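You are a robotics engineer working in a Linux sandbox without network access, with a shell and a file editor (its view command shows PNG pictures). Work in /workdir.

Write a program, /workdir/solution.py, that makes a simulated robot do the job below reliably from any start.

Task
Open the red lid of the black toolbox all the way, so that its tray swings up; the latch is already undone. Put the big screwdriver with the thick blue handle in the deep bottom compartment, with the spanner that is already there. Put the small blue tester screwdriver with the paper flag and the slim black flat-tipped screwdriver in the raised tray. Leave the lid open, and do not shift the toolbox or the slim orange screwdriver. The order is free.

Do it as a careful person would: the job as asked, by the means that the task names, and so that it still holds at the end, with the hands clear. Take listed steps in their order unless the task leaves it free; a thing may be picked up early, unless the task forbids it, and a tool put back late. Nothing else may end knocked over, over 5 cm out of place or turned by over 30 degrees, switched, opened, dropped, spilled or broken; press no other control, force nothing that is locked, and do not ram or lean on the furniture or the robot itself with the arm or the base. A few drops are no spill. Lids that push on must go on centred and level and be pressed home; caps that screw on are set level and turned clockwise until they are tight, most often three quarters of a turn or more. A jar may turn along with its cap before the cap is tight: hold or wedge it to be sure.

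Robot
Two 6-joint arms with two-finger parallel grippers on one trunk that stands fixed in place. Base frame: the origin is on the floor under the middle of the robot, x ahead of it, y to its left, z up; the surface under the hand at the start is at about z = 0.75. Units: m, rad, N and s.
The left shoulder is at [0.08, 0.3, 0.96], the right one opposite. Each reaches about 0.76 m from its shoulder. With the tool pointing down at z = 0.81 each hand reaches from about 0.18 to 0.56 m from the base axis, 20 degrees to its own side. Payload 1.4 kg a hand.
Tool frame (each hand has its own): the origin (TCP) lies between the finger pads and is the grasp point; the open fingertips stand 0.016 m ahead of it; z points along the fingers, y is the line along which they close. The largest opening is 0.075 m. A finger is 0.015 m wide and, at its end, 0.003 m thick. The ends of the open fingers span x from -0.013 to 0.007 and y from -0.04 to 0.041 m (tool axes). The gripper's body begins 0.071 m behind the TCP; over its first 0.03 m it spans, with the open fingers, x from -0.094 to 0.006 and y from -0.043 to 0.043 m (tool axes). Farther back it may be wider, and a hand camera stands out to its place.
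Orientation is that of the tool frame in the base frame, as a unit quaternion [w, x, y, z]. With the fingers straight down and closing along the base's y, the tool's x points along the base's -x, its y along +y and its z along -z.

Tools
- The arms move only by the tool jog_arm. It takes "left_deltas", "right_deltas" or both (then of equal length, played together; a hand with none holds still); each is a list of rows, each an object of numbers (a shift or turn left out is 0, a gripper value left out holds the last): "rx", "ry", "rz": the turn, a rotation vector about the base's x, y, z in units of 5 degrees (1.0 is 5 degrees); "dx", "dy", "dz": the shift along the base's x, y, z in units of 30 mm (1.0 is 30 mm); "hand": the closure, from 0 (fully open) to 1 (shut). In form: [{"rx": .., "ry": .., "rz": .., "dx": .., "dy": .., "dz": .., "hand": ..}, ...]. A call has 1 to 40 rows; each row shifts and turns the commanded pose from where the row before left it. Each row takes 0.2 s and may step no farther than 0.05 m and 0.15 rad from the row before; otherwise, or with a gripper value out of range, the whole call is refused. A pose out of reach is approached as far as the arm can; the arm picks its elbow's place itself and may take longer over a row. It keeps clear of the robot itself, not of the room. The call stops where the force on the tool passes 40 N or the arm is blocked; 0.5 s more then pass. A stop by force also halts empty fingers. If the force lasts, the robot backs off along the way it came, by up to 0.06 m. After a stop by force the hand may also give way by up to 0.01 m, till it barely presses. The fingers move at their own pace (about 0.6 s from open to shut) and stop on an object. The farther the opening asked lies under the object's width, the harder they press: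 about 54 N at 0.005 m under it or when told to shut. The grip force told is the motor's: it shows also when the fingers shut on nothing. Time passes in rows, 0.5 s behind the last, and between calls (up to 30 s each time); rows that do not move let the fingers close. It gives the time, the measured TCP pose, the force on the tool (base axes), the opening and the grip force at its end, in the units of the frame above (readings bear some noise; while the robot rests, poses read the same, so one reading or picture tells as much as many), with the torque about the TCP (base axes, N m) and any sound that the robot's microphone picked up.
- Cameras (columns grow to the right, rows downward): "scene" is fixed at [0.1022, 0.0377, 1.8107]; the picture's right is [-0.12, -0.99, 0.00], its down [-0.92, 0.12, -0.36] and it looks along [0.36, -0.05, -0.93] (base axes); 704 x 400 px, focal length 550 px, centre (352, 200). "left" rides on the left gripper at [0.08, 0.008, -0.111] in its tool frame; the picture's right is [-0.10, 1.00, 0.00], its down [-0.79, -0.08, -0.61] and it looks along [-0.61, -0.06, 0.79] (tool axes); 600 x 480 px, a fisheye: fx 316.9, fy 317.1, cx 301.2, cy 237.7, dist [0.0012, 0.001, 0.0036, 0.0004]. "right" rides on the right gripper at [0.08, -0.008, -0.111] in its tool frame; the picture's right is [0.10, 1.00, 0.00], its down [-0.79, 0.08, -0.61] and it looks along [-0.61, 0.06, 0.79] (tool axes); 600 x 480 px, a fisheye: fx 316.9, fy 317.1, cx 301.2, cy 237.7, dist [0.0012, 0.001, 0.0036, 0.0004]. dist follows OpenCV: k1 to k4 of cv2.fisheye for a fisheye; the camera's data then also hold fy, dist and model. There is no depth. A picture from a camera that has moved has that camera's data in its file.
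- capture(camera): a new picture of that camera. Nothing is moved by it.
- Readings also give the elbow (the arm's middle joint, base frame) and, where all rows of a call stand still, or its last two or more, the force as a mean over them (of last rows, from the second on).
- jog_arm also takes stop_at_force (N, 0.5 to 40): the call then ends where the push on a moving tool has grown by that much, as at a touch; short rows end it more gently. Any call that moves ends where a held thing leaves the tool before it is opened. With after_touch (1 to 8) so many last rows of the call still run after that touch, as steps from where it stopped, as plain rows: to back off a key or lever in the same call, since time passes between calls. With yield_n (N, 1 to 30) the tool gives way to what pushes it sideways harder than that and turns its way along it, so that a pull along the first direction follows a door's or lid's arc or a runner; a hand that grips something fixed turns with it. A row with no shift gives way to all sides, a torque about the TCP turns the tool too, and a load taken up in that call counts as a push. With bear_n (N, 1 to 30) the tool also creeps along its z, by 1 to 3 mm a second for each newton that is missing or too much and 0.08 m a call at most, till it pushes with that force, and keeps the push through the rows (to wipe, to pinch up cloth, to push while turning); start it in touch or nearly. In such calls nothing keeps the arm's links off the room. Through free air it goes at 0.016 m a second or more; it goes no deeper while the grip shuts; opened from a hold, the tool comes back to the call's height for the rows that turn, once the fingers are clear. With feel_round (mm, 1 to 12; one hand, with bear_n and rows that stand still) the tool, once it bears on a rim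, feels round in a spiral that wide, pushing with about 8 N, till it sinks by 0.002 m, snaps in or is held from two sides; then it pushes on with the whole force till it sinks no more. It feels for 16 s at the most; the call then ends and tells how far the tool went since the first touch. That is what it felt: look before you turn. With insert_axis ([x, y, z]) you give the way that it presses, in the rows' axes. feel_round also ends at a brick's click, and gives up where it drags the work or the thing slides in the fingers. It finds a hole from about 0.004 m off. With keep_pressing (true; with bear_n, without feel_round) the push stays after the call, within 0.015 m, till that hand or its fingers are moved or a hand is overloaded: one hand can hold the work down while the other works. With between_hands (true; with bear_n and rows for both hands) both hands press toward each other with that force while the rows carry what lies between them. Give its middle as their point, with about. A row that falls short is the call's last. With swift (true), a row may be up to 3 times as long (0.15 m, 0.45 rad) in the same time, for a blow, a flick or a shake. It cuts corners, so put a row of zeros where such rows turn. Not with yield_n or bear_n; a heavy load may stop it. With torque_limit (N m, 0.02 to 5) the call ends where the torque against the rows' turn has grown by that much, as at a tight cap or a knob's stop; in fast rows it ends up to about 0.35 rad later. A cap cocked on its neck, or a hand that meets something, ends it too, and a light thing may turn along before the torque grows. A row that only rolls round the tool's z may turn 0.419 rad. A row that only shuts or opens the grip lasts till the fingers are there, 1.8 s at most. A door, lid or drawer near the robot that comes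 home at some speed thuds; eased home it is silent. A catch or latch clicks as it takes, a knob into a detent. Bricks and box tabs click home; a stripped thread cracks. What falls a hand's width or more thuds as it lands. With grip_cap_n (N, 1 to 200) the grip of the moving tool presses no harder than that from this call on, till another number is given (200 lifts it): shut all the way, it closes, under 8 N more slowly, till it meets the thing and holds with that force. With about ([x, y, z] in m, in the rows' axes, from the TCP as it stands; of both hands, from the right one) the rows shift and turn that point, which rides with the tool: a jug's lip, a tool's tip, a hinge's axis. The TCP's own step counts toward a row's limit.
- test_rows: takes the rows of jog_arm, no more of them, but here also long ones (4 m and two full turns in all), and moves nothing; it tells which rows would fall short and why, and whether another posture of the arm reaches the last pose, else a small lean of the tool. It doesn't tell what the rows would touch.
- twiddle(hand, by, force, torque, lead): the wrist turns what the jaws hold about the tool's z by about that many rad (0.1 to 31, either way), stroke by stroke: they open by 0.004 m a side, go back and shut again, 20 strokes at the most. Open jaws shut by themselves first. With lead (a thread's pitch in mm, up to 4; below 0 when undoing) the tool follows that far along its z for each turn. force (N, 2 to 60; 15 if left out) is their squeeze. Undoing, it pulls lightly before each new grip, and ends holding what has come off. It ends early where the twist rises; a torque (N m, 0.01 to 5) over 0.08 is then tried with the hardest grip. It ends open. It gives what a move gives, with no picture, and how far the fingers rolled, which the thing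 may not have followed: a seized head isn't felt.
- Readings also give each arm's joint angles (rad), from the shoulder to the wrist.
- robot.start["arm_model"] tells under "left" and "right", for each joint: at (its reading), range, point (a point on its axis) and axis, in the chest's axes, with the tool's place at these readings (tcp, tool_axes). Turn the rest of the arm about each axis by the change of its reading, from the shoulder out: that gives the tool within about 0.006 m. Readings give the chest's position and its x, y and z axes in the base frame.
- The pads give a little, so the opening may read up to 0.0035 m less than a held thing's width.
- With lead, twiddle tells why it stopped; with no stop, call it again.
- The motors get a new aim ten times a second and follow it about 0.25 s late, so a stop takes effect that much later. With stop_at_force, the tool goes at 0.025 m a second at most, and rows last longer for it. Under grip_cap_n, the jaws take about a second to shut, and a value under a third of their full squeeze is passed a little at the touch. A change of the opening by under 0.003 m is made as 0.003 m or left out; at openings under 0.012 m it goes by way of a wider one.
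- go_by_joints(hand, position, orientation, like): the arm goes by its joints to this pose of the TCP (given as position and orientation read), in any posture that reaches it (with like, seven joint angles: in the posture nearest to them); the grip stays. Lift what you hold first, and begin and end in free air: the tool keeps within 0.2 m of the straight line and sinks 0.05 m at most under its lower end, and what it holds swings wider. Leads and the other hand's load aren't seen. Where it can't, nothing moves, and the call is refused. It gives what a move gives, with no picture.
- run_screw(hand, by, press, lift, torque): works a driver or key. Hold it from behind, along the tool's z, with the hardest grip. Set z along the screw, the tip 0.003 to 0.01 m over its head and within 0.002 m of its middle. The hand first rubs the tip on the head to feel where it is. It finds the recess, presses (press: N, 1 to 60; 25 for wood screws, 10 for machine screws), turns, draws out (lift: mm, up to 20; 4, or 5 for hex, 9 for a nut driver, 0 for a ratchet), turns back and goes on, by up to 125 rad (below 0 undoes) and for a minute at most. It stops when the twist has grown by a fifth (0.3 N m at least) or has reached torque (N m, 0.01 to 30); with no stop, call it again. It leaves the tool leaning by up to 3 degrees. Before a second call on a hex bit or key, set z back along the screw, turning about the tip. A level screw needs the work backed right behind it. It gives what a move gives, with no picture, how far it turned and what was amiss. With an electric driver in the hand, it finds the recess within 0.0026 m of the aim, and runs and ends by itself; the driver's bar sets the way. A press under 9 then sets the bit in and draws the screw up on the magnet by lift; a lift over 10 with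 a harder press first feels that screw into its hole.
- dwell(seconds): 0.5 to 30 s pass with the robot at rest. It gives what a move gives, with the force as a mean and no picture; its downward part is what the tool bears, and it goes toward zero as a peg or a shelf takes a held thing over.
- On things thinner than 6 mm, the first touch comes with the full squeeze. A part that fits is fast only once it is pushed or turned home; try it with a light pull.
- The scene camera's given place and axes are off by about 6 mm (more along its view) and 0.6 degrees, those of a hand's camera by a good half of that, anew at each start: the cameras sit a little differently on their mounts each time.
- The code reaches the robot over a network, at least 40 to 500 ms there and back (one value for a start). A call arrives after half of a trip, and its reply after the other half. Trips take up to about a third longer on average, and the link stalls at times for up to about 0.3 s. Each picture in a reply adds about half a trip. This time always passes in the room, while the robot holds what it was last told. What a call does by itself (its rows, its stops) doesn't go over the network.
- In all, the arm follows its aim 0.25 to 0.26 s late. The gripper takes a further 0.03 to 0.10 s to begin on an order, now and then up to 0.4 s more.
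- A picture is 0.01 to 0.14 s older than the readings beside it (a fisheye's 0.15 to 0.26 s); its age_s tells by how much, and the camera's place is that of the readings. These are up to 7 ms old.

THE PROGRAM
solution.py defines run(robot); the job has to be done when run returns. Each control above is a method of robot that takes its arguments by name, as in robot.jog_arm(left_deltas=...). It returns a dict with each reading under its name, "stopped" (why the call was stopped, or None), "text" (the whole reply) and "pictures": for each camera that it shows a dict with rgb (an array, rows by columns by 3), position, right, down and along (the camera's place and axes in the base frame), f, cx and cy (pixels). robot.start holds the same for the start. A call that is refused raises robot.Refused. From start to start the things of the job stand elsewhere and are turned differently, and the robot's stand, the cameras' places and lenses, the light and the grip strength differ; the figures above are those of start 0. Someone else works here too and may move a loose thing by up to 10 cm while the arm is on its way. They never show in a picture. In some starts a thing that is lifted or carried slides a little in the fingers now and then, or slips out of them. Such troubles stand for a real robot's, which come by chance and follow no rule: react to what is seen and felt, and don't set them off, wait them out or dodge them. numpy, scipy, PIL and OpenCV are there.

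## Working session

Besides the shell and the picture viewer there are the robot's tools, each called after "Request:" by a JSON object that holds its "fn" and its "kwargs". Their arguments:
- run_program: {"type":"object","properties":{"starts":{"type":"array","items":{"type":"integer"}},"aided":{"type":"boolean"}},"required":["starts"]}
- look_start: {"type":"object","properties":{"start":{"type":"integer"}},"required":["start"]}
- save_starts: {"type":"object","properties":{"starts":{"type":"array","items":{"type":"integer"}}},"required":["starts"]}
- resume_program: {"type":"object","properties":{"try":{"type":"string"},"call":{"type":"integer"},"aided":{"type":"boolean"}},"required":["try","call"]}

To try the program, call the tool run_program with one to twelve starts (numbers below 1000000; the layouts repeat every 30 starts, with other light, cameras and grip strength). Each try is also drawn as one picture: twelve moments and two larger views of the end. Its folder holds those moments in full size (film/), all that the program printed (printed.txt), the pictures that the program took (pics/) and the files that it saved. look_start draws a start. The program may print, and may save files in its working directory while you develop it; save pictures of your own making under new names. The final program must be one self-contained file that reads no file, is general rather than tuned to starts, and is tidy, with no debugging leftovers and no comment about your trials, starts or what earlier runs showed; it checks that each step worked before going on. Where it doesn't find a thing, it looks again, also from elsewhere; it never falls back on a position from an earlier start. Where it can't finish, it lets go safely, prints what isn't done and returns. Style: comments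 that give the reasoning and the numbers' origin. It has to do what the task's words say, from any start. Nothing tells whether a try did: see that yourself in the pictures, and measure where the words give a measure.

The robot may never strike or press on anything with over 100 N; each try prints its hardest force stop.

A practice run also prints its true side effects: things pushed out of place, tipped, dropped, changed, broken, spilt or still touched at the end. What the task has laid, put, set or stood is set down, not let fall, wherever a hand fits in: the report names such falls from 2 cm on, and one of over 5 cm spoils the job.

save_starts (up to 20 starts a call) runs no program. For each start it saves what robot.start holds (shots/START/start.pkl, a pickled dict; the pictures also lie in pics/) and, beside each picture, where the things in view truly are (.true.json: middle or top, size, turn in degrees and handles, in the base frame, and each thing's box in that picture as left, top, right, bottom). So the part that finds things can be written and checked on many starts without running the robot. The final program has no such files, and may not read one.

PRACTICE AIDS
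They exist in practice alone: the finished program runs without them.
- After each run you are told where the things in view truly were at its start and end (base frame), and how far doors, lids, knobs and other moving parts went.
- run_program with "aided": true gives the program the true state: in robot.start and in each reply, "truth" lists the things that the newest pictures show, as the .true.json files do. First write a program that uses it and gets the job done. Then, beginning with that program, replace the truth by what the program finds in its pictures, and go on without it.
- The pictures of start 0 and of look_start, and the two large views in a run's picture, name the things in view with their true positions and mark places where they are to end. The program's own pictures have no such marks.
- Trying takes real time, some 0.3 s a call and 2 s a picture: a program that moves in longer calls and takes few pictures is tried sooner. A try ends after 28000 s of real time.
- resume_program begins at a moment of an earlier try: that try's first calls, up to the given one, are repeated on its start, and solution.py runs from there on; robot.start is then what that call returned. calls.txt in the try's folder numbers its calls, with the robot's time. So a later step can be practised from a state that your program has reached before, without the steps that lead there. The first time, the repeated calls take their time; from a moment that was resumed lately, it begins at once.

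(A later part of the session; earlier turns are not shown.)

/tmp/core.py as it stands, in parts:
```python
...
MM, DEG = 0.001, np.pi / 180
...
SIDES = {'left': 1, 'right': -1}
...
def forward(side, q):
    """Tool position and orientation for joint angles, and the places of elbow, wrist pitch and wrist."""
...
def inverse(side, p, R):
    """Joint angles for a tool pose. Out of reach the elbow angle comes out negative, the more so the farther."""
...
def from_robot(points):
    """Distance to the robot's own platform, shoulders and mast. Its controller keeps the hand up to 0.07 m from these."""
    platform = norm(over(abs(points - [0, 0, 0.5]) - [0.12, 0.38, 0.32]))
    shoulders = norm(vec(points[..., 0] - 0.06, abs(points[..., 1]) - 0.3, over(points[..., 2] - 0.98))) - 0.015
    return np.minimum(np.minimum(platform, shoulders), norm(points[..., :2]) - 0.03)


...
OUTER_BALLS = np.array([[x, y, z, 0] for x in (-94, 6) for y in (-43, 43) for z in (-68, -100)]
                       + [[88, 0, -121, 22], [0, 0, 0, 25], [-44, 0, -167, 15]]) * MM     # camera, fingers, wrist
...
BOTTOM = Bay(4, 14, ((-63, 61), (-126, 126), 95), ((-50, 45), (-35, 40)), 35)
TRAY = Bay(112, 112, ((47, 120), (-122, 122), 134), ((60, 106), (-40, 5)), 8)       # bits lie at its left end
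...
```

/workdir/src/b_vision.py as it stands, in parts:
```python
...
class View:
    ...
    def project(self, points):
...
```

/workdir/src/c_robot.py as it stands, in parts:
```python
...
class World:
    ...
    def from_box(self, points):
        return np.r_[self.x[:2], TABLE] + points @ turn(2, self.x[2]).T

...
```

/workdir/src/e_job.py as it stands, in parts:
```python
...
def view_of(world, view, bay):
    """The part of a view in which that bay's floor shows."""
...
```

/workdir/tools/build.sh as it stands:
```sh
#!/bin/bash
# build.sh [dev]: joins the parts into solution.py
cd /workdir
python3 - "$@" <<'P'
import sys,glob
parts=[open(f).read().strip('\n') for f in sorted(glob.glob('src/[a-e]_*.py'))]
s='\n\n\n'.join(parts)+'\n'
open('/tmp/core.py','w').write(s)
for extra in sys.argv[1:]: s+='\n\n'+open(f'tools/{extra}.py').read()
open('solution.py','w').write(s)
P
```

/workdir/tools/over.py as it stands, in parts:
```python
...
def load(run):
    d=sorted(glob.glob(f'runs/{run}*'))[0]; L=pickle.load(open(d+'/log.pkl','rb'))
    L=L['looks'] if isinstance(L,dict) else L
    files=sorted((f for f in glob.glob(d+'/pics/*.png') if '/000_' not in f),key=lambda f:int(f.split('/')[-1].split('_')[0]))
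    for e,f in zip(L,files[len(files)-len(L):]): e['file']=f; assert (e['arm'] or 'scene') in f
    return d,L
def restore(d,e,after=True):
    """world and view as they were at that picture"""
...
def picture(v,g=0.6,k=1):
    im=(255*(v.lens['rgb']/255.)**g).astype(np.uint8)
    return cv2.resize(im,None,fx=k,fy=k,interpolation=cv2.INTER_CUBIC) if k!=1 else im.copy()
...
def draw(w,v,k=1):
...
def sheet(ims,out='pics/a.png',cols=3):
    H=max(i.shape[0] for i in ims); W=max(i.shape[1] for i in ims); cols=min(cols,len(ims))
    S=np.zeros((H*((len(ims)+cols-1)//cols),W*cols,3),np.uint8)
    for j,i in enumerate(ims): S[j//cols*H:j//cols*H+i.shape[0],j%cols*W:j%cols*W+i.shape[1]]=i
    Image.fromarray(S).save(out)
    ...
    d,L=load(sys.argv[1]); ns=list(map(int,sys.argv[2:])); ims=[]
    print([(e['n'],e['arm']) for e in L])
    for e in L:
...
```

Request:
{"fn": "run_program", "kwargs": {"starts": [1,2,7,18,24,25], "aided": true}}

```text
start 1: the program ran to its end; ended at 322 s after 116 calls; force stops 0; side effects: none; picture: runs/017_start1/film.png
truly, at the start (base frame, m): toolbox lid middle [0.416, -0.1, 0.871], turned to -0.0 degrees (shut 0.0, open 120.0); big cross-head screwdriver middle [0.327, 0.176, 0.76], turned -90.0 degrees; mains tester screwdriver middle [0.395, -0.35, 0.756], turned 0.0 degrees; toolbox tray inside top [0.423, -0.125, 0.834], turned -90.0 degrees; slim flat screwdriver middle [0.543, 0.21, 0.755], turned -88.0 degrees; tester flag label middle [0.413, -0.37, 0.754], turned to 4.0 degrees (shut 0.0, open 170.0); toolbox handle middle [0.445, -0.1, 0.88], turned to -0.0 degrees (shut 0.0, open 90.0); toolbox latch middle [0.339, -0.1, 0.81], turned to 160.0 degrees (shut 0.0, open 160.0); toolbox middle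 [0.413, -0.1, 0.797], turned -90.0 degrees; slim cross-head screwdriver middle [0.485, -0.5, 0.755], turned 0.0 degrees
truly, at the end (base frame, m): toolbox lid middle [0.551, -0.1, 0.897], turned to 120.0 degrees (shut 0.0, open 120.0); big cross-head screwdriver middle [0.398, -0.098, 0.768], turned -87.0 degrees; toolbox bottom top [0.405, -0.1, 0.754], turned -90.0 degrees; mains tester screwdriver middle [0.495, -0.119, 0.868], turned 92.0 degrees; toolbox tray inside top [0.498, -0.125, 0.862], turned -90.0 degrees; slim flat screwdriver middle [0.543, 0.21, 0.755], turned -88.0 degrees; slim cross-head screwdriver middle [0.485, -0.5, 0.755], turned 0.0 degrees
truly, parts that move: toolbox lid turns from 0 (shut) to 120 (open) degrees: -0 at the start, -0 to 120 on the way, 120 at the end; tester flag label turns from 0 (shut) to 170 (open) degrees: 4 at the start, 3.8 to 4.1 on the way, 3.8 at the end; toolbox handle turns from 0 (shut) to 90 (open) degrees: -0 at the start, -0 to -0 on the way, 0 at the end; toolbox latch turns from 0 (shut) to 160 (open) degrees: 160 at the start, 160 to 160 on the way, 160 at the end; toolbox tray turns from 0 (shut) to 120 (open) degrees: 120 at the start, 120 to 120 on the way, 120 at the end; left tray link turns from 0 (shut) to 120 (open) degrees: 120 at the start, 120 to 120 on the way, 120 at the end; right tray link turns from 0 (shut) to 120 (open) degrees: 120 at the start, 120 to 120 on the way, 120 at the end
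15 the catch is not where it was expected
22 the left hand does not see the toolbox as expected
76 no way was found to carry the slim black screwdriver
77 no way was found to carry the slim black screwdriver
78 no way was found to carry the slim black screwdriver
105 no way was found to carry the slim black screwdriver
106 no way was found to carry the slim black screwdriver
107 no way was found to carry the slim black screwdriver
108 no way was found to carry the slim black screwdriver
109 no way was found to carry the slim black screwdriver
110 no way was found to carry the slim black screwdriver
111 no way was found to carry the slim black screwdriver
112 no way was found to carry the slim black screwdriver
113 no way was found to carry the slim black screwdriver
114 no way was found to carry the slim black screwdriver
115 no way was found to carry the slim black screwdriver
116 no way was found to carry the slim black screwdriver
[116] END cpu 123

start 2: the program ran to its end; ended at 416 s after 155 calls; force stops 0; side effects: none; picture: runs/017_start2/film.png
truly, at the start (base frame, m): toolbox lid middle [0.489, -0.215, 0.871], turned to -0.0 degrees (shut 0.0, open 120.0); big cross-head screwdriver middle [0.425, 0.024, 0.76], turned 56.0 degrees; mains tester screwdriver middle [0.445, -0.466, 0.756], turned -118.0 degrees; slim flat screwdriver middle [0.519, 0.077, 0.755], turned 82.0 degrees; toolbox latch middle [0.412, -0.215, 0.81], turned to 160.0 degrees (shut 0.0, open 160.0); toolbox handle middle [0.518, -0.215, 0.88], turned to -0.0 degrees (shut 0.0, open 90.0); toolbox middle [0.486, -0.215, 0.797], turned -90.0 degrees; tester flag label middle [0.419, -0.473, 0.754], turned to 4.0 degrees (shut 0.0, open 170.0); slim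 cross-head screwdriver middle [0.558, -0.615, 0.755], turned 0.0 degrees; right cable port cover middle [0.75, -0.399, 0.738], turned -90.0 degrees
truly, at the end (base frame, m): toolbox lid middle [0.624, -0.215, 0.897], turned to 120.0 degrees (shut 0.0, open 120.0); big cross-head screwdriver middle [0.464, -0.209, 0.763], turned 80.0 degrees; toolbox bottom top [0.478, -0.215, 0.754], turned -90.0 degrees; mains tester screwdriver middle [0.552, -0.235, 0.868], turned -84.0 degrees; toolbox tray inside top [0.571, -0.24, 0.862], turned -90.0 degrees; slim flat screwdriver middle [0.569, -0.234, 0.867], turned -90.0 degrees; slim cross-head screwdriver middle [0.558, -0.615, 0.755], turned 0.0 degrees
truly, parts that move: toolbox lid turns from 0 (shut) to 120 (open) degrees: -0 at the start, -0 to 120 on the way, 120 at the end; toolbox latch turns from 0 (shut) to 160 (open) degrees: 160 at the start, 160 to 160 on the way, 160 at the end; toolbox handle turns from 0 (shut) to 90 (open) degrees: -0 at the start, -0 to -0 on the way, 0 at the end; tester flag label turns from 0 (shut) to 170 (open) degrees: 4 at the start, -115.3 to 4 on the way, -115.3 at the end; toolbox tray turns from 0 (shut) to 120 (open) degrees: 120 at the start, 120 to 120 on the way, 120 at the end; left tray link turns from 0 (shut) to 120 (open) degrees: 120 at the start, 120 to 120 on the way, 120 at the end; right tray link turns from 0 (shut) to 120 (open) degrees: 120 at the start, 120 to 120 on the way, 120 at the end
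84 the big blue screwdriver was not found
88 no way was found to carry the big blue screwdriver
142 no way was found to carry the big blue screwdriver
143 no way was found to carry the big blue screwdriver
144 no way was found to carry the big blue screwdriver
145 no way was found to carry the big blue screwdriver
146 no way was found to carry the big blue screwdriver
147 no way was found to carry the big blue screwdriver
148 no way was found to carry the big blue screwdriver
149 no way was found to carry the big blue screwdriver
150 no way was found to carry the big blue screwdriver
151 no way was found to carry the big blue screwdriver
152 no way was found to carry the big blue screwdriver
153 no way was found to carry the big blue screwdriver
154 no way was found to carry the big blue screwdriver
155 no way was found to carry the big blue screwdriver
[155] END cpu 120

start 7: the program ran to its end; ended at 470 s after 147 calls; force stops 0; side effects: toolbox lid was not taken as far as it goes; picture: runs/017_start7/film.png
truly, at the start (base frame, m): toolbox lid middle [0.589, -0.195, 0.871], turned to -0.0 degrees (shut 0.0, open 120.0); big cross-head screwdriver middle [0.532, 0.174, 0.76], turned 93.0 degrees; mains tester screwdriver middle [0.54, -0.452, 0.756], turned -171.0 degrees; toolbox tray inside top [0.596, -0.22, 0.834], turned -90.0 degrees; slim flat screwdriver middle [0.67, 0.035, 0.755], turned 29.0 degrees; toolbox latch middle [0.512, -0.195, 0.81], turned to 160.0 degrees (shut 0.0, open 160.0); tester flag label middle [0.519, -0.435, 0.754], turned to 4.0 degrees (shut 0.0, open 170.0); toolbox middle [0.586, -0.195, 0.797], turned -90.0 degrees; toolbox handle middle [0.618, -0.195, 0.88], turned to -0.0 degrees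 (shut 0.0, open 90.0); slim cross-head screwdriver middle [0.658, -0.595, 0.755], turned 0.0 degrees
truly, at the end (base frame, m): toolbox lid middle [0.589, -0.195, 0.871], turned to -0.0 degrees (shut 0.0, open 120.0); big cross-head screwdriver middle [0.532, 0.174, 0.76], turned 93.0 degrees; mains tester screwdriver middle [0.54, -0.452, 0.756], turned -171.0 degrees; toolbox tray inside top [0.596, -0.22, 0.834], turned -90.0 degrees; slim flat screwdriver middle [0.67, 0.035, 0.755], turned 29.0 degrees
truly, parts that move: toolbox lid turns from 0 (shut) to 120 (open) degrees: -0 at the start, -0 to -0 on the way, -0 at the end; toolbox latch turns from 0 (shut) to 160 (open) degrees: 160 at the start, 160 to 160 on the way, 160 at the end; tester flag label turns from 0 (shut) to 170 (open) degrees: 4 at the start, 4 to 4 on the way, 4 at the end; toolbox handle turns from 0 (shut) to 90 (open) degrees: -0 at the start, -0 to -0 on the way, -0 at the end
14 the toolbox was not recognised
21 the toolbox was not recognised
28 the toolbox was not recognised
35 the toolbox was not recognised
42 the toolbox was not recognised
49 the toolbox was not recognised
56 the toolbox was not recognised
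63 the toolbox was not recognised
70 the toolbox was not recognised
77 the toolbox was not recognised
84 the toolbox was not recognised
91 the toolbox was not recognised
98 the toolbox was not recognised
105 the toolbox was not recognised
112 the toolbox was not recognised
119 the toolbox was not recognised
126 the toolbox was not recognised
133 the toolbox was not recognised
140 the toolbox was not recognised
147 the toolbox was not recognised
[147] END cpu 27

start 18: the program ran to its end; ended at 483 s after 188 calls; force stops 0; side effects: none; picture: runs/017_start18/film.png
truly, at the start (base frame, m): toolbox lid middle [0.489, -0.225, 0.871], turned to -0.0 degrees (shut 0.0, open 120.0); big cross-head screwdriver middle [0.397, 0.171, 0.76], turned 169.0 degrees; mains tester screwdriver middle [0.444, -0.442, 0.756], turned 0.0 degrees; toolbox tray inside top [0.496, -0.25, 0.834], turned -90.0 degrees; slim flat screwdriver middle [0.56, 0.074, 0.755], turned 76.0 degrees; toolbox latch middle [0.412, -0.225, 0.81], turned to 160.0 degrees (shut 0.0, open 160.0); toolbox handle middle [0.518, -0.225, 0.88], turned to -0.0 degrees (shut 0.0, open 90.0); toolbox middle [0.486, -0.225, 0.797], turned -90.0 degrees; tester flag label middle [0.462, -0.462, 0.754], turned to 4.0 degrees (shut 0.0, open 170.0); slim cross-head screwdriver middle [0.558, -0.625, 0.755], turned 0.0 degrees; right cable port cover middle [0.75, -0.399, 0.738], turned -90.0 degrees
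truly, at the end (base frame, m): toolbox lid middle [0.624, -0.225, 0.897], turned to 120.0 degrees (shut 0.0, open 120.0); big cross-head screwdriver middle [0.464, -0.228, 0.768], turned -87.0 degrees; toolbox bottom top [0.478, -0.225, 0.754], turned -90.0 degrees; mains tester screwdriver middle [0.562, -0.235, 0.868], turned -94.0 degrees; toolbox tray inside top [0.571, -0.25, 0.862], turned -90.0 degrees; slim flat screwdriver middle [0.576, -0.248, 0.867], turned 86.0 degrees; slim cross-head screwdriver middle [0.558, -0.625, 0.755], turned 0.0 degrees
truly, parts that move: toolbox lid turns from 0 (shut) to 120 (open) degrees: -0 at the start, -0 to 120 on the way, 120 at the end; toolbox latch turns from 0 (shut) to 160 (open) degrees: 160 at the start, 160 to 160 on the way, 160 at the end; toolbox handle turns from 0 (shut) to 90 (open) degrees: -0 at the start, -0 to -0 on the way, 0 at the end; tester flag label turns from 0 (shut) to 170 (open) degrees: 4 at the start, -38.5 to 4 on the way, -38.5 at the end; toolbox tray turns from 0 (shut) to 120 (open) degrees: 120 at the start, 120 to 120 on the way, 120 at the end; left tray link turns from 0 (shut) to 120 (open) degrees: 120 at the start, 120 to 120 on the way, 120 at the end; right tray link turns from 0 (shut) to 120 (open) degrees: 120 at the start, 120 to 120 on the way, 120 at the end
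12 the left arm did not get where it was sent
19 the right hand does not see the toolbox as expected
126 no way was found to carry the big blue screwdriver
177 no way was found to carry the big blue screwdriver
178 no way was found to carry the big blue screwdriver
179 no way was found to carry the big blue screwdriver
180 no way was found to carry the big blue screwdriver
181 no way was found to carry the big blue screwdriver
182 no way was found to carry the big blue screwdriver
183 no way was found to carry the big blue screwdriver
184 no way was found to carry the big blue screwdriver
185 no way was found to carry the big blue screwdriver
186 no way was found to carry the big blue screwdriver
187 no way was found to carry the big blue screwdriver
188 no way was found to carry the big blue screwdriver
[188] END cpu 119

start 24: the program ran to its end; ended at 226 s after 112 calls; force stops 0; side effects: none; picture: runs/017_start24/film.png
truly, at the start (base frame, m): toolbox lid middle [0.539, -0.298, 0.871], turned to -0.0 degrees (shut 0.0, open 120.0); big cross-head screwdriver middle [0.481, -0.036, 0.76], turned 126.0 degrees; mains tester screwdriver middle [0.475, -0.516, 0.756], turned -133.0 degrees; toolbox tray inside top [0.546, -0.323, 0.834], turned -90.0 degrees; slim flat screwdriver middle [0.576, -0.077, 0.755], turned -92.0 degrees; tester flag label middle [0.448, -0.516, 0.754], turned to 4.0 degrees (shut 0.0, open 170.0); toolbox latch middle [0.462, -0.298, 0.81], turned to 160.0 degrees (shut 0.0, open 160.0); slim cross-head screwdriver middle [0.608, -0.698, 0.755], turned 0.0 degrees
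truly, at the end (base frame, m): toolbox lid middle [0.674, -0.298, 0.897], turned to 120.0 degrees (shut 0.0, open 120.0); big cross-head screwdriver middle [0.494, -0.286, 0.763], turned 99.0 degrees; toolbox bottom top [0.528, -0.298, 0.754], turned -90.0 degrees; mains tester screwdriver middle [0.617, -0.317, 0.874], turned 97.0 degrees; toolbox tray inside top [0.621, -0.323, 0.862], turned -90.0 degrees; slim flat screwdriver middle [0.614, -0.319, 0.866], turned -89.0 degrees
truly, parts that move: toolbox lid turns from 0 (shut) to 120 (open) degrees: -0 at the start, -0 to 120 on the way, 120 at the end; tester flag label turns from 0 (shut) to 170 (open) degrees: 4 at the start, 4 to 4.1 on the way, 4 at the end; toolbox latch turns from 0 (shut) to 160 (open) degrees: 160 at the start, 160 to 160 on the way, 160 at the end; toolbox handle turns from 0 (shut) to 90 (open) degrees: -0 at the start, -0 to 0.1 on the way, 0.1 at the end; toolbox tray turns from 0 (shut) to 120 (open) degrees: 120 at the start, 120 to 120 on the way, 120 at the end; right tray link turns from 0 (shut) to 120 (open) degrees: 120 at the start, 120 to 120 on the way, 120 at the end; left tray link turns from 0 (shut) to 120 (open) degrees: 120 at the start, 120 to 120 on the way, 120 at the end
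The lid is open and the three screwdrivers are in their places.
[112] END cpu 35

start 25: the program ran to its end; ended at 393 s after 178 calls; force stops 0; side effects: none; picture: runs/017_start25/film.png
truly, at the start (base frame, m): toolbox lid middle [0.589, -0.079, 0.871], turned to -0.0 degrees (shut 0.0, open 120.0); big cross-head screwdriver middle [0.538, 0.174, 0.76], turned 99.0 degrees; mains tester screwdriver middle [0.605, -0.328, 0.756], turned -56.0 degrees; toolbox tray inside top [0.596, -0.104, 0.834], turned -90.0 degrees; slim flat screwdriver middle [0.656, 0.213, 0.755], turned 132.0 degrees; tester flag label middle [0.598, -0.355, 0.754], turned to 4.0 degrees (shut 0.0, open 170.0); toolbox latch middle [0.512, -0.079, 0.81], turned to 160.0 degrees (shut 0.0, open 160.0); toolbox middle [0.586, -0.079, 0.797], turned -90.0 degrees; toolbox handle middle [0.618, -0.079, 0.88], turned to -0.0 degrees (shut 0.0, open 90.0); slim cross-head screwdriver middle [0.658, -0.479, 0.755], turned 0.0 degrees
truly, at the end (base frame, m): toolbox lid middle [0.724, -0.079, 0.897], turned to 120.0 degrees (shut 0.0, open 120.0); big cross-head screwdriver middle [0.586, -0.055, 0.773], turned 91.0 degrees; toolbox bottom top [0.578, -0.079, 0.754], turned -90.0 degrees; mains tester screwdriver middle [0.673, -0.1, 0.874], turned -86.0 degrees; toolbox tray inside top [0.671, -0.104, 0.862], turned -90.0 degrees; slim flat screwdriver middle [0.677, -0.097, 0.866], turned 82.0 degrees
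truly, parts that move: toolbox lid turns from 0 (shut) to 120 (open) degrees: -0 at the start, -0 to 120 on the way, 120 at the end; tester flag label turns from 0 (shut) to 170 (open) degrees: 4 at the start, -57.7 to 4 on the way, -57.7 at the end; toolbox latch turns from 0 (shut) to 160 (open) degrees: 160 at the start, 160 to 160 on the way, 160 at the end; toolbox handle turns from 0 (shut) to 90 (open) degrees: -0 at the start, -0 to -0 on the way, 0 at the end; left tray link turns from 0 (shut) to 120 (open) degrees: 120 at the start, 120 to 120 on the way, 120 at the end; toolbox tray turns from 0 (shut) to 120 (open) degrees: 120 at the start, 120 to 120 on the way, 120 at the end; right tray link turns from 0 (shut) to 120 (open) degrees: 120 at the start, 120 to 120 on the way, 120 at the end
The lid is open and the three screwdrivers are in their places.
[178] END cpu 56
```

```bash
cd /workdir; cat > tools/lg.sh <<'P'
#!/bin/bash
# lg.sh RUN FROM TO [pattern]
awk -F'[][ ]+' -v a=$2 -v b=$3 '{n=$2+0} n>=a && n<=b' /workdir/runs/$1*/log.txt | grep -E "${4:-.}" | sed -E 's/^\[ *([0-9]+) +[0-9]+s\]/\1/; s/ [0-9.]+s$//; s/array//; s/ lid -?0.0//; s/ lid 120.0//' | tr -s ' ' | cut -c1-${W:-150}
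P
chmod +x tools/lg.sh; tools/lg.sh 017_start7 0 14 'fit|mount'; echo; tools/lg.sh 017_start1/../017_start1 0 0 >/dev/null 2>&1; sed -i 's#runs/$1\*/#runs/$1/#' tools/lg.sh; tools/lg.sh 017_start1 5 40 'fit|SETB|HOOK|mount'; tools/lg.sh 017_start1 74 76 'spot|SETB'; python3 tools/over.py 017_start7 7 9 12 | cut -c1-200
```

```text
0 mount 1 support 143 [-0.2 0.6 0.7]
3 mount -1 support 95 [ 3.9 -0.1 -4.2]
6 mount -1 support 144 [ 4. -0.1 -4.2]
8 fit scene open=False good 28 share 0.25 box err [-42.1 7.1 0. ]
8 fit scene open=True good 40 share 0.17 box err [-209.6 -20.8 0.4]

6 mount -1 support 145 [-0.1 3.1 2.3]
8 fit scene open=False good 109 share 0.90 box err [ 0.9 -4.2 0.3]
8 fit scene open=True good 82 share 0.32 box err [-181.4 -13.5 0.1]
8 HOOK right [ -0.3 0.2 80. -90. ]
10 fit right open=False good 168 share 0.95 box err [ 5.7 -4.3 0.1] tcp [-147.6 10.9 295.5] moved [-2. 5.4 0.7] err [ 7.4 -0.5 4.3 -30.4 -2.5 8.9]
13 fit right open=False good 114 share 0.61 box err [ 2.4 -5.6 -0.1] tcp [-130.3 -4.2 140.2] moved [2.3 0.2 1.4] err [ 11. -8.6 7.3 -19.4 -5.3 16.1]
15 fit right open=False good 94 share 0.53 box err [ 3.3 -2.4 -0.1] tcp [-97.5 -7.4 132.8] moved [-0.2 -2.7 1.7] err [ 8.9 -10.3 8.2 -30.3 -1.5 27.9]
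15 SETBACK the catch is not where it was expected
18 fit scene open=False good 111 share 0.91 box err [ 2.4 -6.1 -0. ]
18 fit scene open=False good 111 share 0.91 box err [ 2.4 -6.1 -0. ]
18 fit scene open=True good 86 share 0.32 box err [-185.1 7.2 0.3]
18 fit scene open=True good 112 share 0.43 box err [-22.2 8.9 -0.3]
20 fit left open=True good 25 share 0.14 box err [-23.1 10.1 -0.2] tcp [-130.3 3.1 298.7] moved [11. -4.2 12.1] err [ 2.8 -8.9 -18.4 -25. 39.7 -14.3]
22 fit left open=True good 24 share 0.13 box err [-22.6 8.9 -0.3] tcp [-124.7 46.4 376.6] moved [10.2 -3.2 20. ] err [ 3.9 -16.5 -29.6 -33.7 29.2 -3.7
22 SETBACK the left hand does not see the toolbox as expected
24 fit scene open=False good 111 share 0.91 box err [ 2.5 -6.5 -0. ]
24 fit scene open=False good 110 share 0.90 box err [ 2.3 -6.4 -0. ]
24 fit scene open=True good 86 share 0.32 box err [-184.8 6.9 0.2]
24 fit scene open=True good 108 share 0.41 box err [-22.1 8.7 -0.4]
24 HOOK right [ 0.1 -0.1 80. -90. ]
26 fit right open=False good 162 share 0.92 box err [ 3. -6.4 0. ] tcp [-146.5 4.4 293.3] moved [-0.7 0.8 -0. ] err [ 9.5 -11.8 11.6 -25.7 0.8 8.9]
29 fit right open=False good 121 share 0.67 box err [ 0.8 -7.2 -0.3] tcp [-131.4 7.1 139.1] moved [ 1.1 -0.5 -0.4] err [ 12.8 -9.4 11.8 -16.5 -6.2 9.8
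31 fit right open=False good 107 share 0.58 box err [ 1.7 -5.5 -0.2] tcp [-96.6 6.8 131.2] moved [ 1. -0.3 1.3] err [ 8.5 -7.7 3.9 -22.8 -4.6 21.3]
32 fit right open=False good 112 share 0.61 box err [ 1.8 -4.6 -0.3] tcp [-96.5 6.6 131.1] moved [ 0.1 -0.2 -0.1] err [ 8.9 -4. 0.1 -24.8 -5.7 23.5]
74 spot left big blue s bottom 0.57 (([393.9, -94.6, 766.5]), 273) err [-4.1 3.4 -1.5] -0.2
76 spot scene slim black table 0.79 (([342. , -53. , 755.2]), 271) err [-201. -263. 0.2] -0.8
76 spot scene blue teste table 0.71 (([ 394.3, -351.3, 757. ]), 1) err [-0.7 -1.3 1. ] 0.9
76 spot scene orange scr table 0.42 (([484.8, 32.6, 755.2]), 172) err [ -0.2 532.6 0.2] 171.9
76 spot scene blue teste table 0.71 (([ 394.3, -351.3, 757. ]), 1) err [-0.7 -1.3 1. ] 0.9
76 spot scene orange scr table 0.42 (([484.8, 32.6, 755.2]), 172) err [ -0.2 532.6 0.2] 171.9
76 spot scene orange scr table 0.42 (([485. , 32.5, 755.2]), 171) err [ 0. 532.5 0.2] 171.4
76 SETBACK no way was found to carry the slim black screwdriver
[(8, None), (10, 'left'), (13, 'right'), (15, None), (17, 'left'), (20, 'right'), (22, None), (24, 'left'), (27, 'right'), (29, None), (31, 'left'), (34, 'right'), (36, None), (38, 'left'), (41, 'righ
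```

View /workdir/pics/a.png

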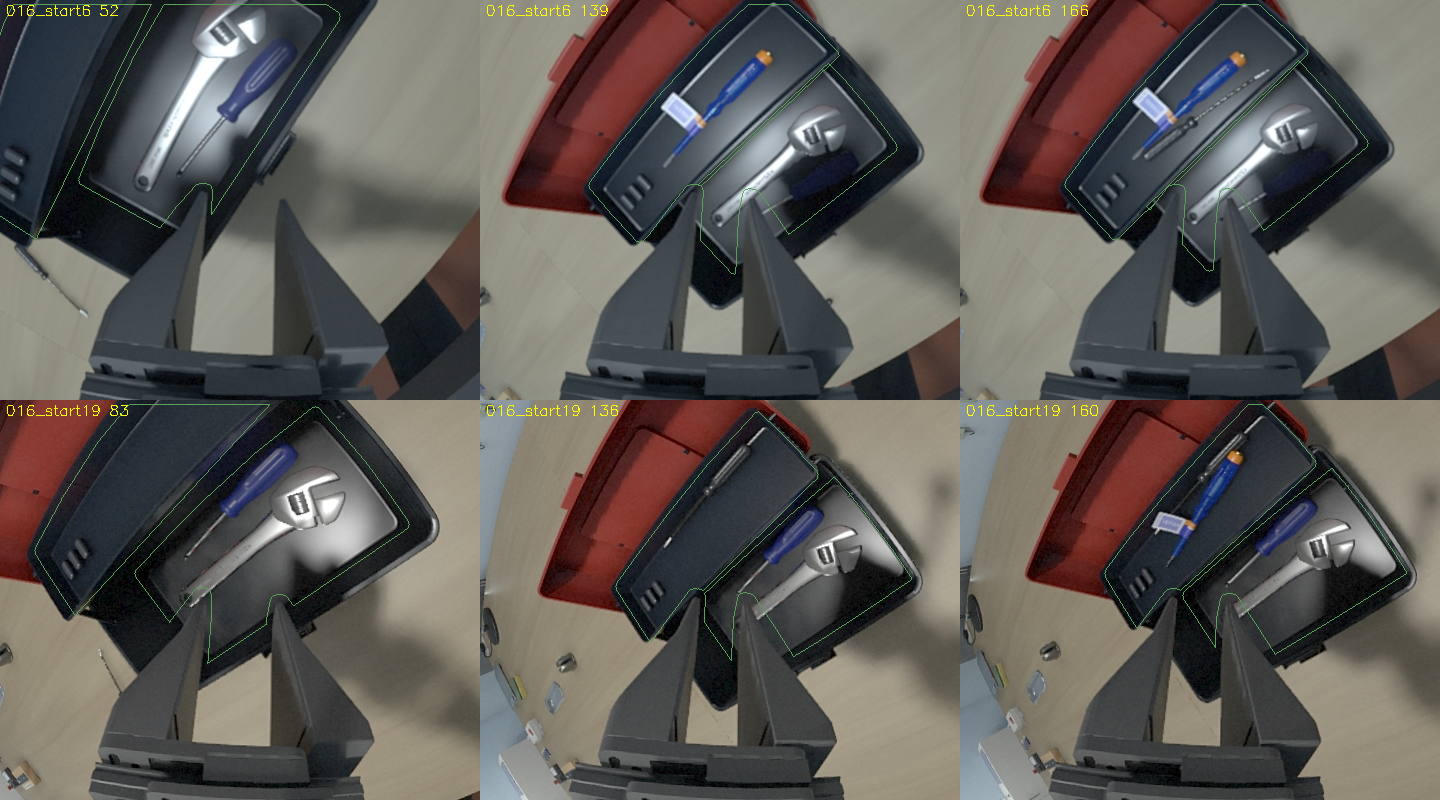

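```bash
cd /workdir; sed -i "s/    print(\[(e\['n'\],e\['arm'\]) for e in L\])/    if not ns: print([(e['n'],e['arm']) for e in L])/; s#glob.glob(f'runs/{run}\*')#glob.glob(f'runs/{run}') or glob.glob(f'runs/{run}*')#" tools/over.py; cat > tools/ov.py <<'P'
"""ov.py RUN:n ...: overlays from several runs"""
import sys; sys.path.insert(0,'tools')
from over import *
ims=[]
for a in sys.argv[1:]:
    run,n=a.split(':'); d,L=load(run); e=min(L,key=lambda e:abs(e['n']-int(n)))
    im=draw(*restore(d,e)); cv2.putText(im,f"{run} {e['n']}",(5,15),0,0.5,(255,255,0)); ims.append(im)
sheet(ims,cols=2)
P
python3 tools/ov.py 017_start7:8 017_start7:10 017_start1:76 017_start1:15
```

```text
(no output)
```

View /workdir/pics/a.png

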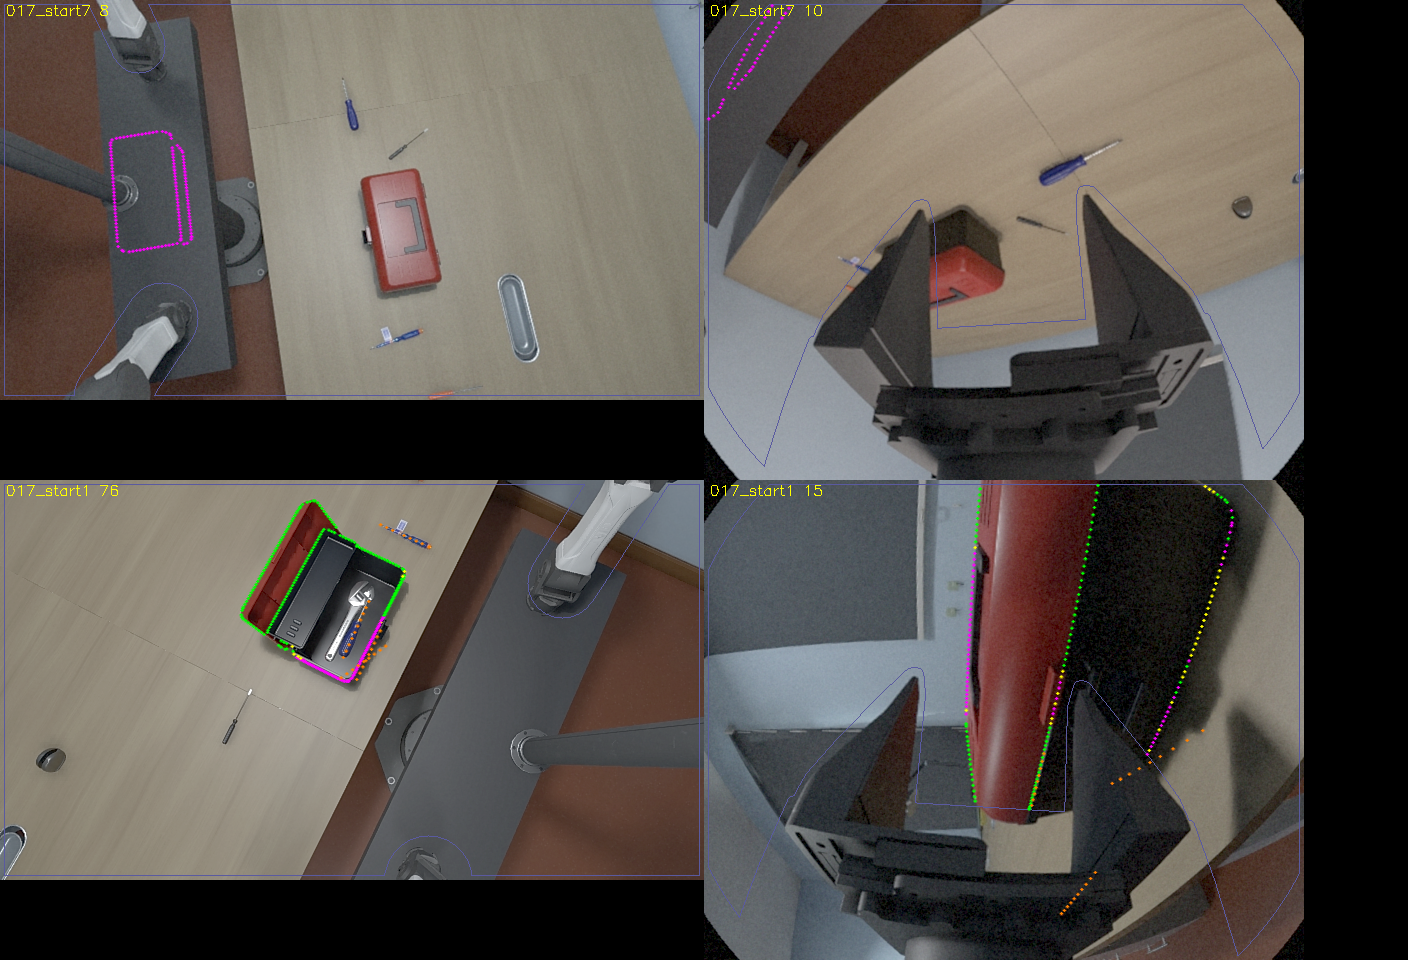

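```bash
cd /workdir; tools/lg.sh 017_start2 45 90 'spot.*big.*(bot|tray)|SETB|PLAN'; echo; tools/lg.sh 017_start18 8 19 'fit|SETB|HOOK|rows .* to'; tools/lg.sh 017_start18 20 127 'spot.*big.*(bot|tray)|SETB|PLAN'; echo; grep -h 'sight\|touch' runs/017_*/log.txt | cut -c12- | tr -s ' ' | sed 's/sight True//' | paste -sd' ' | sed 's/touch \[[^]]*\]/&\n/g'
```

```text
60 spot right big blue s bottom 0.00 None 
60 spot right big blue s tray 0.00 None 
64 spot right big blue s bottom 0.00 None 
64 spot right big blue s tray 0.44 (([ 604. , -180.9, 874.5]), 104) err [140. 28.1 111.5] 24.2
84 SETBACK the big blue screwdriver was not found
88 spot right big blue s bottom 0.00 None 
88 spot right big blue s tray 0.47 (([ 601.8, -178.1, 874.5]), 97) err [137.8 30.9 111.5] 16.6
88 SETBACK no way was found to carry the big blue screwdriver
90 PLAN the slim black screwdriver: right cost 6.6 flips 01 grasp [ 9.6 -20.2 1.9] tray [ 83.2 -18.7 8.3 0.8 1.1 9.8]

8 fit scene open=False good 101 share 0.94 box err [ 8.9 -11.9 -0.3]
8 fit scene open=True good 50 share 0.21 box err [-95.5 -12.3 -0.4]
8 HOOK left [ -2.5 -18.7 90. -90. ]
9 left rows 36 to [-151.9 51.3 280.1] off [-0.4 -0.7 -0.2] [ 0.2 0.1 -0.1] F [-1.7 2.8 -1. ] w 75.0
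10 fit left open=False good 161 share 0.96 box err [-6.1 -2.4 -0.3] tcp [-136. 48.4 264.1] moved [ 16.2 -2.3 -15.8] err [ 5.2 14.3 15.1 17.9 9.9 -12.1
12 SETBACK the left arm did not get where it was sent
14 left rows 49 to [-335.5 855.9 209.9] off [ -0.9 3.3 -10.6] [ 0.5 0.3 -0.5] F [0.4 3.7 1.1] w 75.0
15 fit scene open=False good 101 share 0.94 box err [-5.7 -2.3 -0.3]
15 fit scene open=False good 101 share 0.94 box err [-5.7 -2.1 -0.3]
15 fit scene open=True good 0 share 0.00 box err [-146.1 -45. 0. ]
15 fit scene open=True good 102 share 0.43 box err [-10.6 -2.4 -0.3]
16 right rows 18 to [-136.6 6.8 290.3] off [ 0.6 -0.6 1.9] [ 0.1 -0.1 0.1] F [4.2 1.3 4.4] w 75.0
17 fit right open=True good 25 share 0.13 box err [-12.7 -2.8 -0.4] tcp [-124.9 5.7 300.8] moved [11.1 -0.4 8.6] err [ -2.4 -4.4 -14.7 -27.9 -16.1 4.4
18 right rows 8 to [-137.1 -18.6 352.9] off [ 1.5 0.2 -1.1] [-0.2 0.3 0.1] F [-2.4 -0.1 -2.8] w 75.0
19 fit right open=True good 25 share 0.14 box err [-13.7 -3.2 -0.3] tcp [-119.7 -20.9 360.6] moved [15.9 -2.5 8.8] err [ -4.9 -3.2 -16.9 -46.9 -14.2 -
19 SETBACK the right hand does not see the toolbox as expected
99 PLAN the big blue screwdriver: right cost 6.2 flips 11 grasp [20. 16. 0.9] bottom [-16.9 7.7 11.2 -3.2 6.3 -2.2]
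124 spot right big blue s bottom 0.35 (([ 457. , -258.4, 766.5]), 275) err [ -7. -30.4 -1.5] 1.8
124 spot right big blue s tray 0.00 None 
126 SETBACK no way was found to carry the big blue screwdriver
127 PLAN the slim black screwdriver: right cost 8.8 flips 00 grasp [ 15.8 -23.8 5. ] tray [ 86.9 -19.5 8.3 -2.6 0. -7.3]

]  tcp moved [-3.7 0.6 -1.3] tool moved [0.7 0. 0. ] err [1.7 2. 2.5] ] touch [ 0.2 0.5 -0.4]
 ]  tcp moved [-0.6 -3.9 -1. ] tool moved [0.9 2.1 0. ] err [1.9 1.3 1. ] ] touch [ 0.1 -0. 0.1]
 ]  tcp moved [-1.8 -0.8 -2.3] tool moved [0.4 0.3 0. ] err [-1.9 0.1 2.5] ] touch [-1.6 -0.4 2.8]
 ]  tcp moved [0.6 0.4 0.9] tool moved [ 0.4 -0.3 0. ] err [-0.6 -1.2 0.2] ] touch [-3. 2.3 7.3]
 ]  tcp moved [0.1 0.1 0.1] tool moved [-0.1 -0.4 0. ] err [1.5 0.5 1. ] ] touch [ 0.1 -0. 0.4]
 ]  tcp moved [ 0.7 -2.7 -1. ] tool moved [-0.4 1.4 0. ] err [1.8 0.5 2.5] ] touch [ 1.6 1.6 -0.1]
 ]  tcp moved [-1.2 0.9 0.1] tool moved [ 0.6 -1.1 0. ] err [-0.4 -2.6 0.2] ] touch [-2.3 0.9 5. ]
 ]  tcp moved [ 1.8 -0.1 0.6] tool moved [-1.1 -1.4 0. ] err [ 0.4 -2.5 1. ] ] touch [ 0.6 0.1 -1.4]
 ]  tcp moved [-2.4 -2. -1.6] tool moved [0.4 1.1 0. ] err [1.7 1.1 2.5] ] touch [ 0.1 0.3 -1.3]
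 ]  tcp moved [-0.3 -0.3 -0.5] tool moved [-0.3 0.3 0. ] err [-1.2 -2.4 0.2] ] touch [-1.2 0.6 1.9]
 ]  tcp moved [-1.4 2.4 -1.5] tool moved [-0.3 -2.6 0. ] err [0.1 2.9 1. ] ] touch [-0.3 0.3 -0.8]
 ]  tcp moved [-3. 0.6 -2.1] tool moved [ 2.4 -0.2 0. ] err [-2.8 -3.2 2.5] ] touch [-1.2 -0. -3.2]
 ]  tcp moved [-3. -1.1 -2.1] tool moved [ 0.4 -0.7 0. ] err [-5. -0.3 2.5] ] touch [0.8 1. 1.9]
 ]  tcp moved [-1.7 -1. -1.5] tool moved [0.9 0.8 0. ] err [-1.3 -0.1 0.2] ] touch [-0.1 0.3 -3.3]
 ]  tcp moved [0. 0.1 0. ] tool moved [-0. -0.1 0. ] err [-3. -0.5 0.2] ] touch [ 0.8 -0.2 0.8]
 ]  tcp moved [1.3 0.1 1.1] tool moved [-1.1 -0.5 0. ] err [3.1 0. 1. ] ] touch [ 0.5 -0.5 1.5]
```

```bash
cd /workdir; sed -n '9,14p' runs/017_start18/calls.txt | cut -c1-250; tools/lg.sh 017_start18 10 14 'route'; cat > /tmp/m1.py <<'P'
import sys; sys.path.insert(0,'tools')
from over import *
np.set_printoptions(precision=0,suppress=True,linewidth=200)
M=pickle.load(open(f'runs/{sys.argv[1]}/log.pkl','rb'))['moves']
def outside(side,q):
    p,R,l=forward(side,q); pts=p+OUTER_BALLS[:,:3]@R.T; o=from_robot(pts)-OUTER_BALLS[:,3]; return f'out {o.min()/MM:.0f} {o.argmin()} {pts[o.argmin()]/MM}'
for m in M:
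    if int(sys.argv[2])<=m['n']<=int(sys.argv[3]):
        side=SIDES[m['arm']]; print(m['n'],m['arm'],len(m['rows']),'before',m['before']*100,'after',m.get('after',0)*100,'aim',inverse(side,*m['aim'])*100,outside(side,m['after']), 't',m['t'],m['force'])
P
python3 /tmp/m1.py 017_start18 9 14; python3 - <<'P'
import pickle
L=pickle.load(open('/workdir/runs/017_start18/log.pkl','rb'))['looks']
print([e['reply']['text'][:300] for e in L if e['n']==15])
P
```

```text
9 29.6 s jog_arm
10 30.0 s capture
11 31.5 s jog_arm
12 35.9 s jog_arm
13 45.8 s jog_arm
14 48.6 s jog_arm
11 route rows 13 room 34
12 route rows 49 room 29
9 left 37 before [130.  30. 129. 116.   0.  -0.] after [-108.   68.   60.  104.   38.  161.] aim [-108.   69.   62.  103.   38.  161.] out 178 8 [ 215. -210. 1099.] t 29.6 [-2.  3. -1.]
11 left 1 before [-108.   68.   60.  104.   38.  161.] after [-108.   68.   60.  104.   38.  161.] aim [-108.   69.   61.  103.   38.  161.] out 178 8 [ 215. -210. 1099.] t 31.5 [-2.  2. -0.]
12 left 14 before [-108.   68.   60.  104.   38.  161.] after [-133.  106.  129. -102.  123.  158.] aim [-134.  110.  132. -113.  127.  158.] out 96 10 [ 180. -190.  913.] t 35.9 [ 1. -1.  1.]
13 left 40 before [-133.  106.  129. -102.  123.  158.] after [ 66.  47. 132.  56.  29.  38.] aim [130.  28. 129. 114.  -1.   1.] out 275 8 [356. 489. 964.] t 45.8 [ 2.  2. -0.]
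14 left 10 before [ 66.  47. 132.  56.  29.  38.] after [130.  29. 132. 109.  -0.   0.] aim [130.  28. 129. 114.  -1.   1.] out 218 8 [ 126.  534. 1058.] t 48.6 [0. 4. 1.]
['time_s: 48.6\nleft_position: [0.1565, 0.6397, 0.9566]\nleft_orientation: [0.081, -0.601, 0.793, 0.059]\nleft_force: [0.4, 3.7, 1.1]\nleft_wrist_torque: [0.0, -0.01, 0.02]\nleft_gripper_width: 0.075\nleft_gripper_force: 0.1\nleft_joint angles: [-1.295, 0.295, 0.0, 1.564, 1.084, 1.567, 0.003]\nleft_elbow: [0.']
```

```bash
cd /workdir; python3 - <<'P'
import pickle
M=pickle.load(open('runs/017_start18/log.pkl','rb'))['moves']
rows=[m for m in M if m['n']==12][0]['rows']
open('solution.py','w').write(f'''
ROWS={rows!r}
def run(robot):
    print(robot.test_rows(left_deltas=ROWS)['text'][-600:])
    r=robot.jog_arm(left_deltas=ROWS); print([l for l in r['text'].split('\\n') if not l.startswith(('right','chest'))])
    for k in range(2):
        r=robot.jog_arm(left_deltas=[dict(dz=0.0)]*3); print(r['left_position'],r['left_joint angles'])
''')
P
```

```text
(no output)
```

Request:
{"fn": "resume_program", "kwargs": {"try": "017_start18", "call": 11, "aided": true}}

```text
start 18: the program ran to its end; ended at 39 s after 4 calls; force stops 0; side effects: toolbox lid was not taken as far as it goes; picture: runs/018_start18/film.png
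truly, at the start (base frame, m): toolbox lid middle [0.489, -0.225, 0.871], turned to -0.0 degrees (shut 0.0, open 120.0); big cross-head screwdriver middle [0.397, 0.171, 0.76], turned 169.0 degrees; mains tester screwdriver middle [0.444, -0.442, 0.756], turned 0.0 degrees; toolbox tray inside top [0.496, -0.25, 0.834], turned -90.0 degrees; slim flat screwdriver middle [0.56, 0.074, 0.755], turned 76.0 degrees; toolbox latch middle [0.412, -0.225, 0.81], turned to 160.0 degrees (shut 0.0, open 160.0); toolbox handle middle [0.518, -0.225, 0.88], turned to -0.0 degrees (shut 0.0, open 90.0); toolbox middle [0.486, -0.225, 0.797], turned -90.0 degrees; tester flag label middle [0.462, -0.462, 0.754], turned to 4.0 degrees (shut 0.0, open 170.0); slim cross-head screwdriver middle [0.558, -0.625, 0.755], turned 0.0 degrees; right cable port cover middle [0.75, -0.399, 0.738], turned -90.0 degrees
truly, at the end (base frame, m): toolbox lid middle [0.489, -0.225, 0.871], turned to -0.0 degrees (shut 0.0, open 120.0); big cross-head screwdriver middle [0.397, 0.171, 0.76], turned 169.0 degrees; mains tester screwdriver middle [0.444, -0.442, 0.756], turned 0.0 degrees; toolbox tray inside top [0.496, -0.25, 0.834], turned -90.0 degrees; slim flat screwdriver middle [0.56, 0.074, 0.755], turned 76.0 degrees; toolbox latch middle [0.412, -0.225, 0.81], turned to 160.0 degrees (shut 0.0, open 160.0); toolbox handle middle [0.518, -0.225, 0.88], turned to -0.0 degrees (shut 0.0, open 90.0); toolbox middle [0.486, -0.225, 0.797], turned -90.0 degrees; tester flag label middle [0.462, -0.462, 0.754], turned to 4.0 degrees (shut 0.0, open 170.0); slim cross-head screwdriver middle [0.558, -0.625, 0.755], turned 0.0 degrees
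truly, parts that move: toolbox lid turns from 0 (shut) to 120 (open) degrees: -0 at the start, -0 to -0 on the way, -0 at the end; toolbox latch turns from 0 (shut) to 160 (open) degrees: 160 at the start, 160 to 160 on the way, 160 at the end; toolbox handle turns from 0 (shut) to 90 (open) degrees: -0 at the start, -0 to -0 on the way, -0 at the end; tester flag label turns from 0 (shut) to 170 (open) degrees: 4 at the start, 4 to 4 on the way, 4 at the end
left hand would fall short: row 13 (row 13: the arm would meet the robot's body; short by 0.016 m and 0.052 rad; no clear posture reaches the last pose from here; it does with the tool turned by [0.017, 0.175, -0.192] rad about the base axes)
['time_s: 35.5', 'left_position: [0.3412, -0.2509, 0.9126]', 'left_orientation: [-0.47, 0.478, -0.522, 0.528]', 'left_force: [0.7, -1.0, 1.4]', 'left_wrist_torque: [0.07, 0.05, -0.02]', 'left_gripper_width: 0.075', 'left_gripper_force: 0.1', 'left_joint angles: [1.33, 1.061, 0.0, 1.525, -1.012, 2.798, 1.588]', 'left_elbow: [0.1201, 0.0569, 1.0888]', "left hand out of reach, approached as far as the arm can: row 13 (row 13: the arm would meet the robot's body; short by 0.016 m and 0.052 rad)", "left joints allow a turn about the tool's z of: [3.142, 0.0]"]
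[0.3411, -0.2509, 0.9124] [1.33, 1.061, 0.0, 1.525, -1.012, 2.798, 1.588]
[0.3411, -0.2509, 0.9122] [1.33, 1.061, 0.0, 1.525, -1.012, 2.798, 1.588]
```

```bash
cd /workdir; tools/build.sh dev; cat > /tmp/h5.py <<'P'
import sys; sys.path.insert(0,'tools')
from over import *
ims=[]
for a in sys.argv[1:]:
    run,n=a.split(':'); d,L=load(run); e=min(L,key=lambda e:abs(e['n']-int(n)))
    w,v=restore(d,e); im=picture(v)
    for bay in (BOTTOM,TRAY):
        for c in cv2.findContours(view_of(w,v,bay).free,cv2.RETR_LIST,cv2.CHAIN_APPROX_SIMPLE)[0]: cv2.polylines(im,[c],True,(90,160,90),1)
    u=v.project(w.from_box(np.array([0.02,0,0.05]))); h=(200 if v.arm else 100); x0=int(np.clip(u[0]-1.2*h,0,im.shape[1]-2.4*h)); y0=int(np.clip(u[1]-h,0,im.shape[0]-2*h))
    im=cv2.resize(im[y0:y0+2*h,x0:x0+int(2.4*h)],(420,350),interpolation=cv2.INTER_CUBIC)
    cv2.putText(im,f"{run} {e['n']}",(5,15),0,0.5,(255,255,0)); ims.append(im)
sheet(ims)
P
python3 /tmp/h5.py 017_start2:60 017_start2:64 017_start2:62 017_start18:124 017_start18:126 017_start2:155
```

```text
(no output)
```

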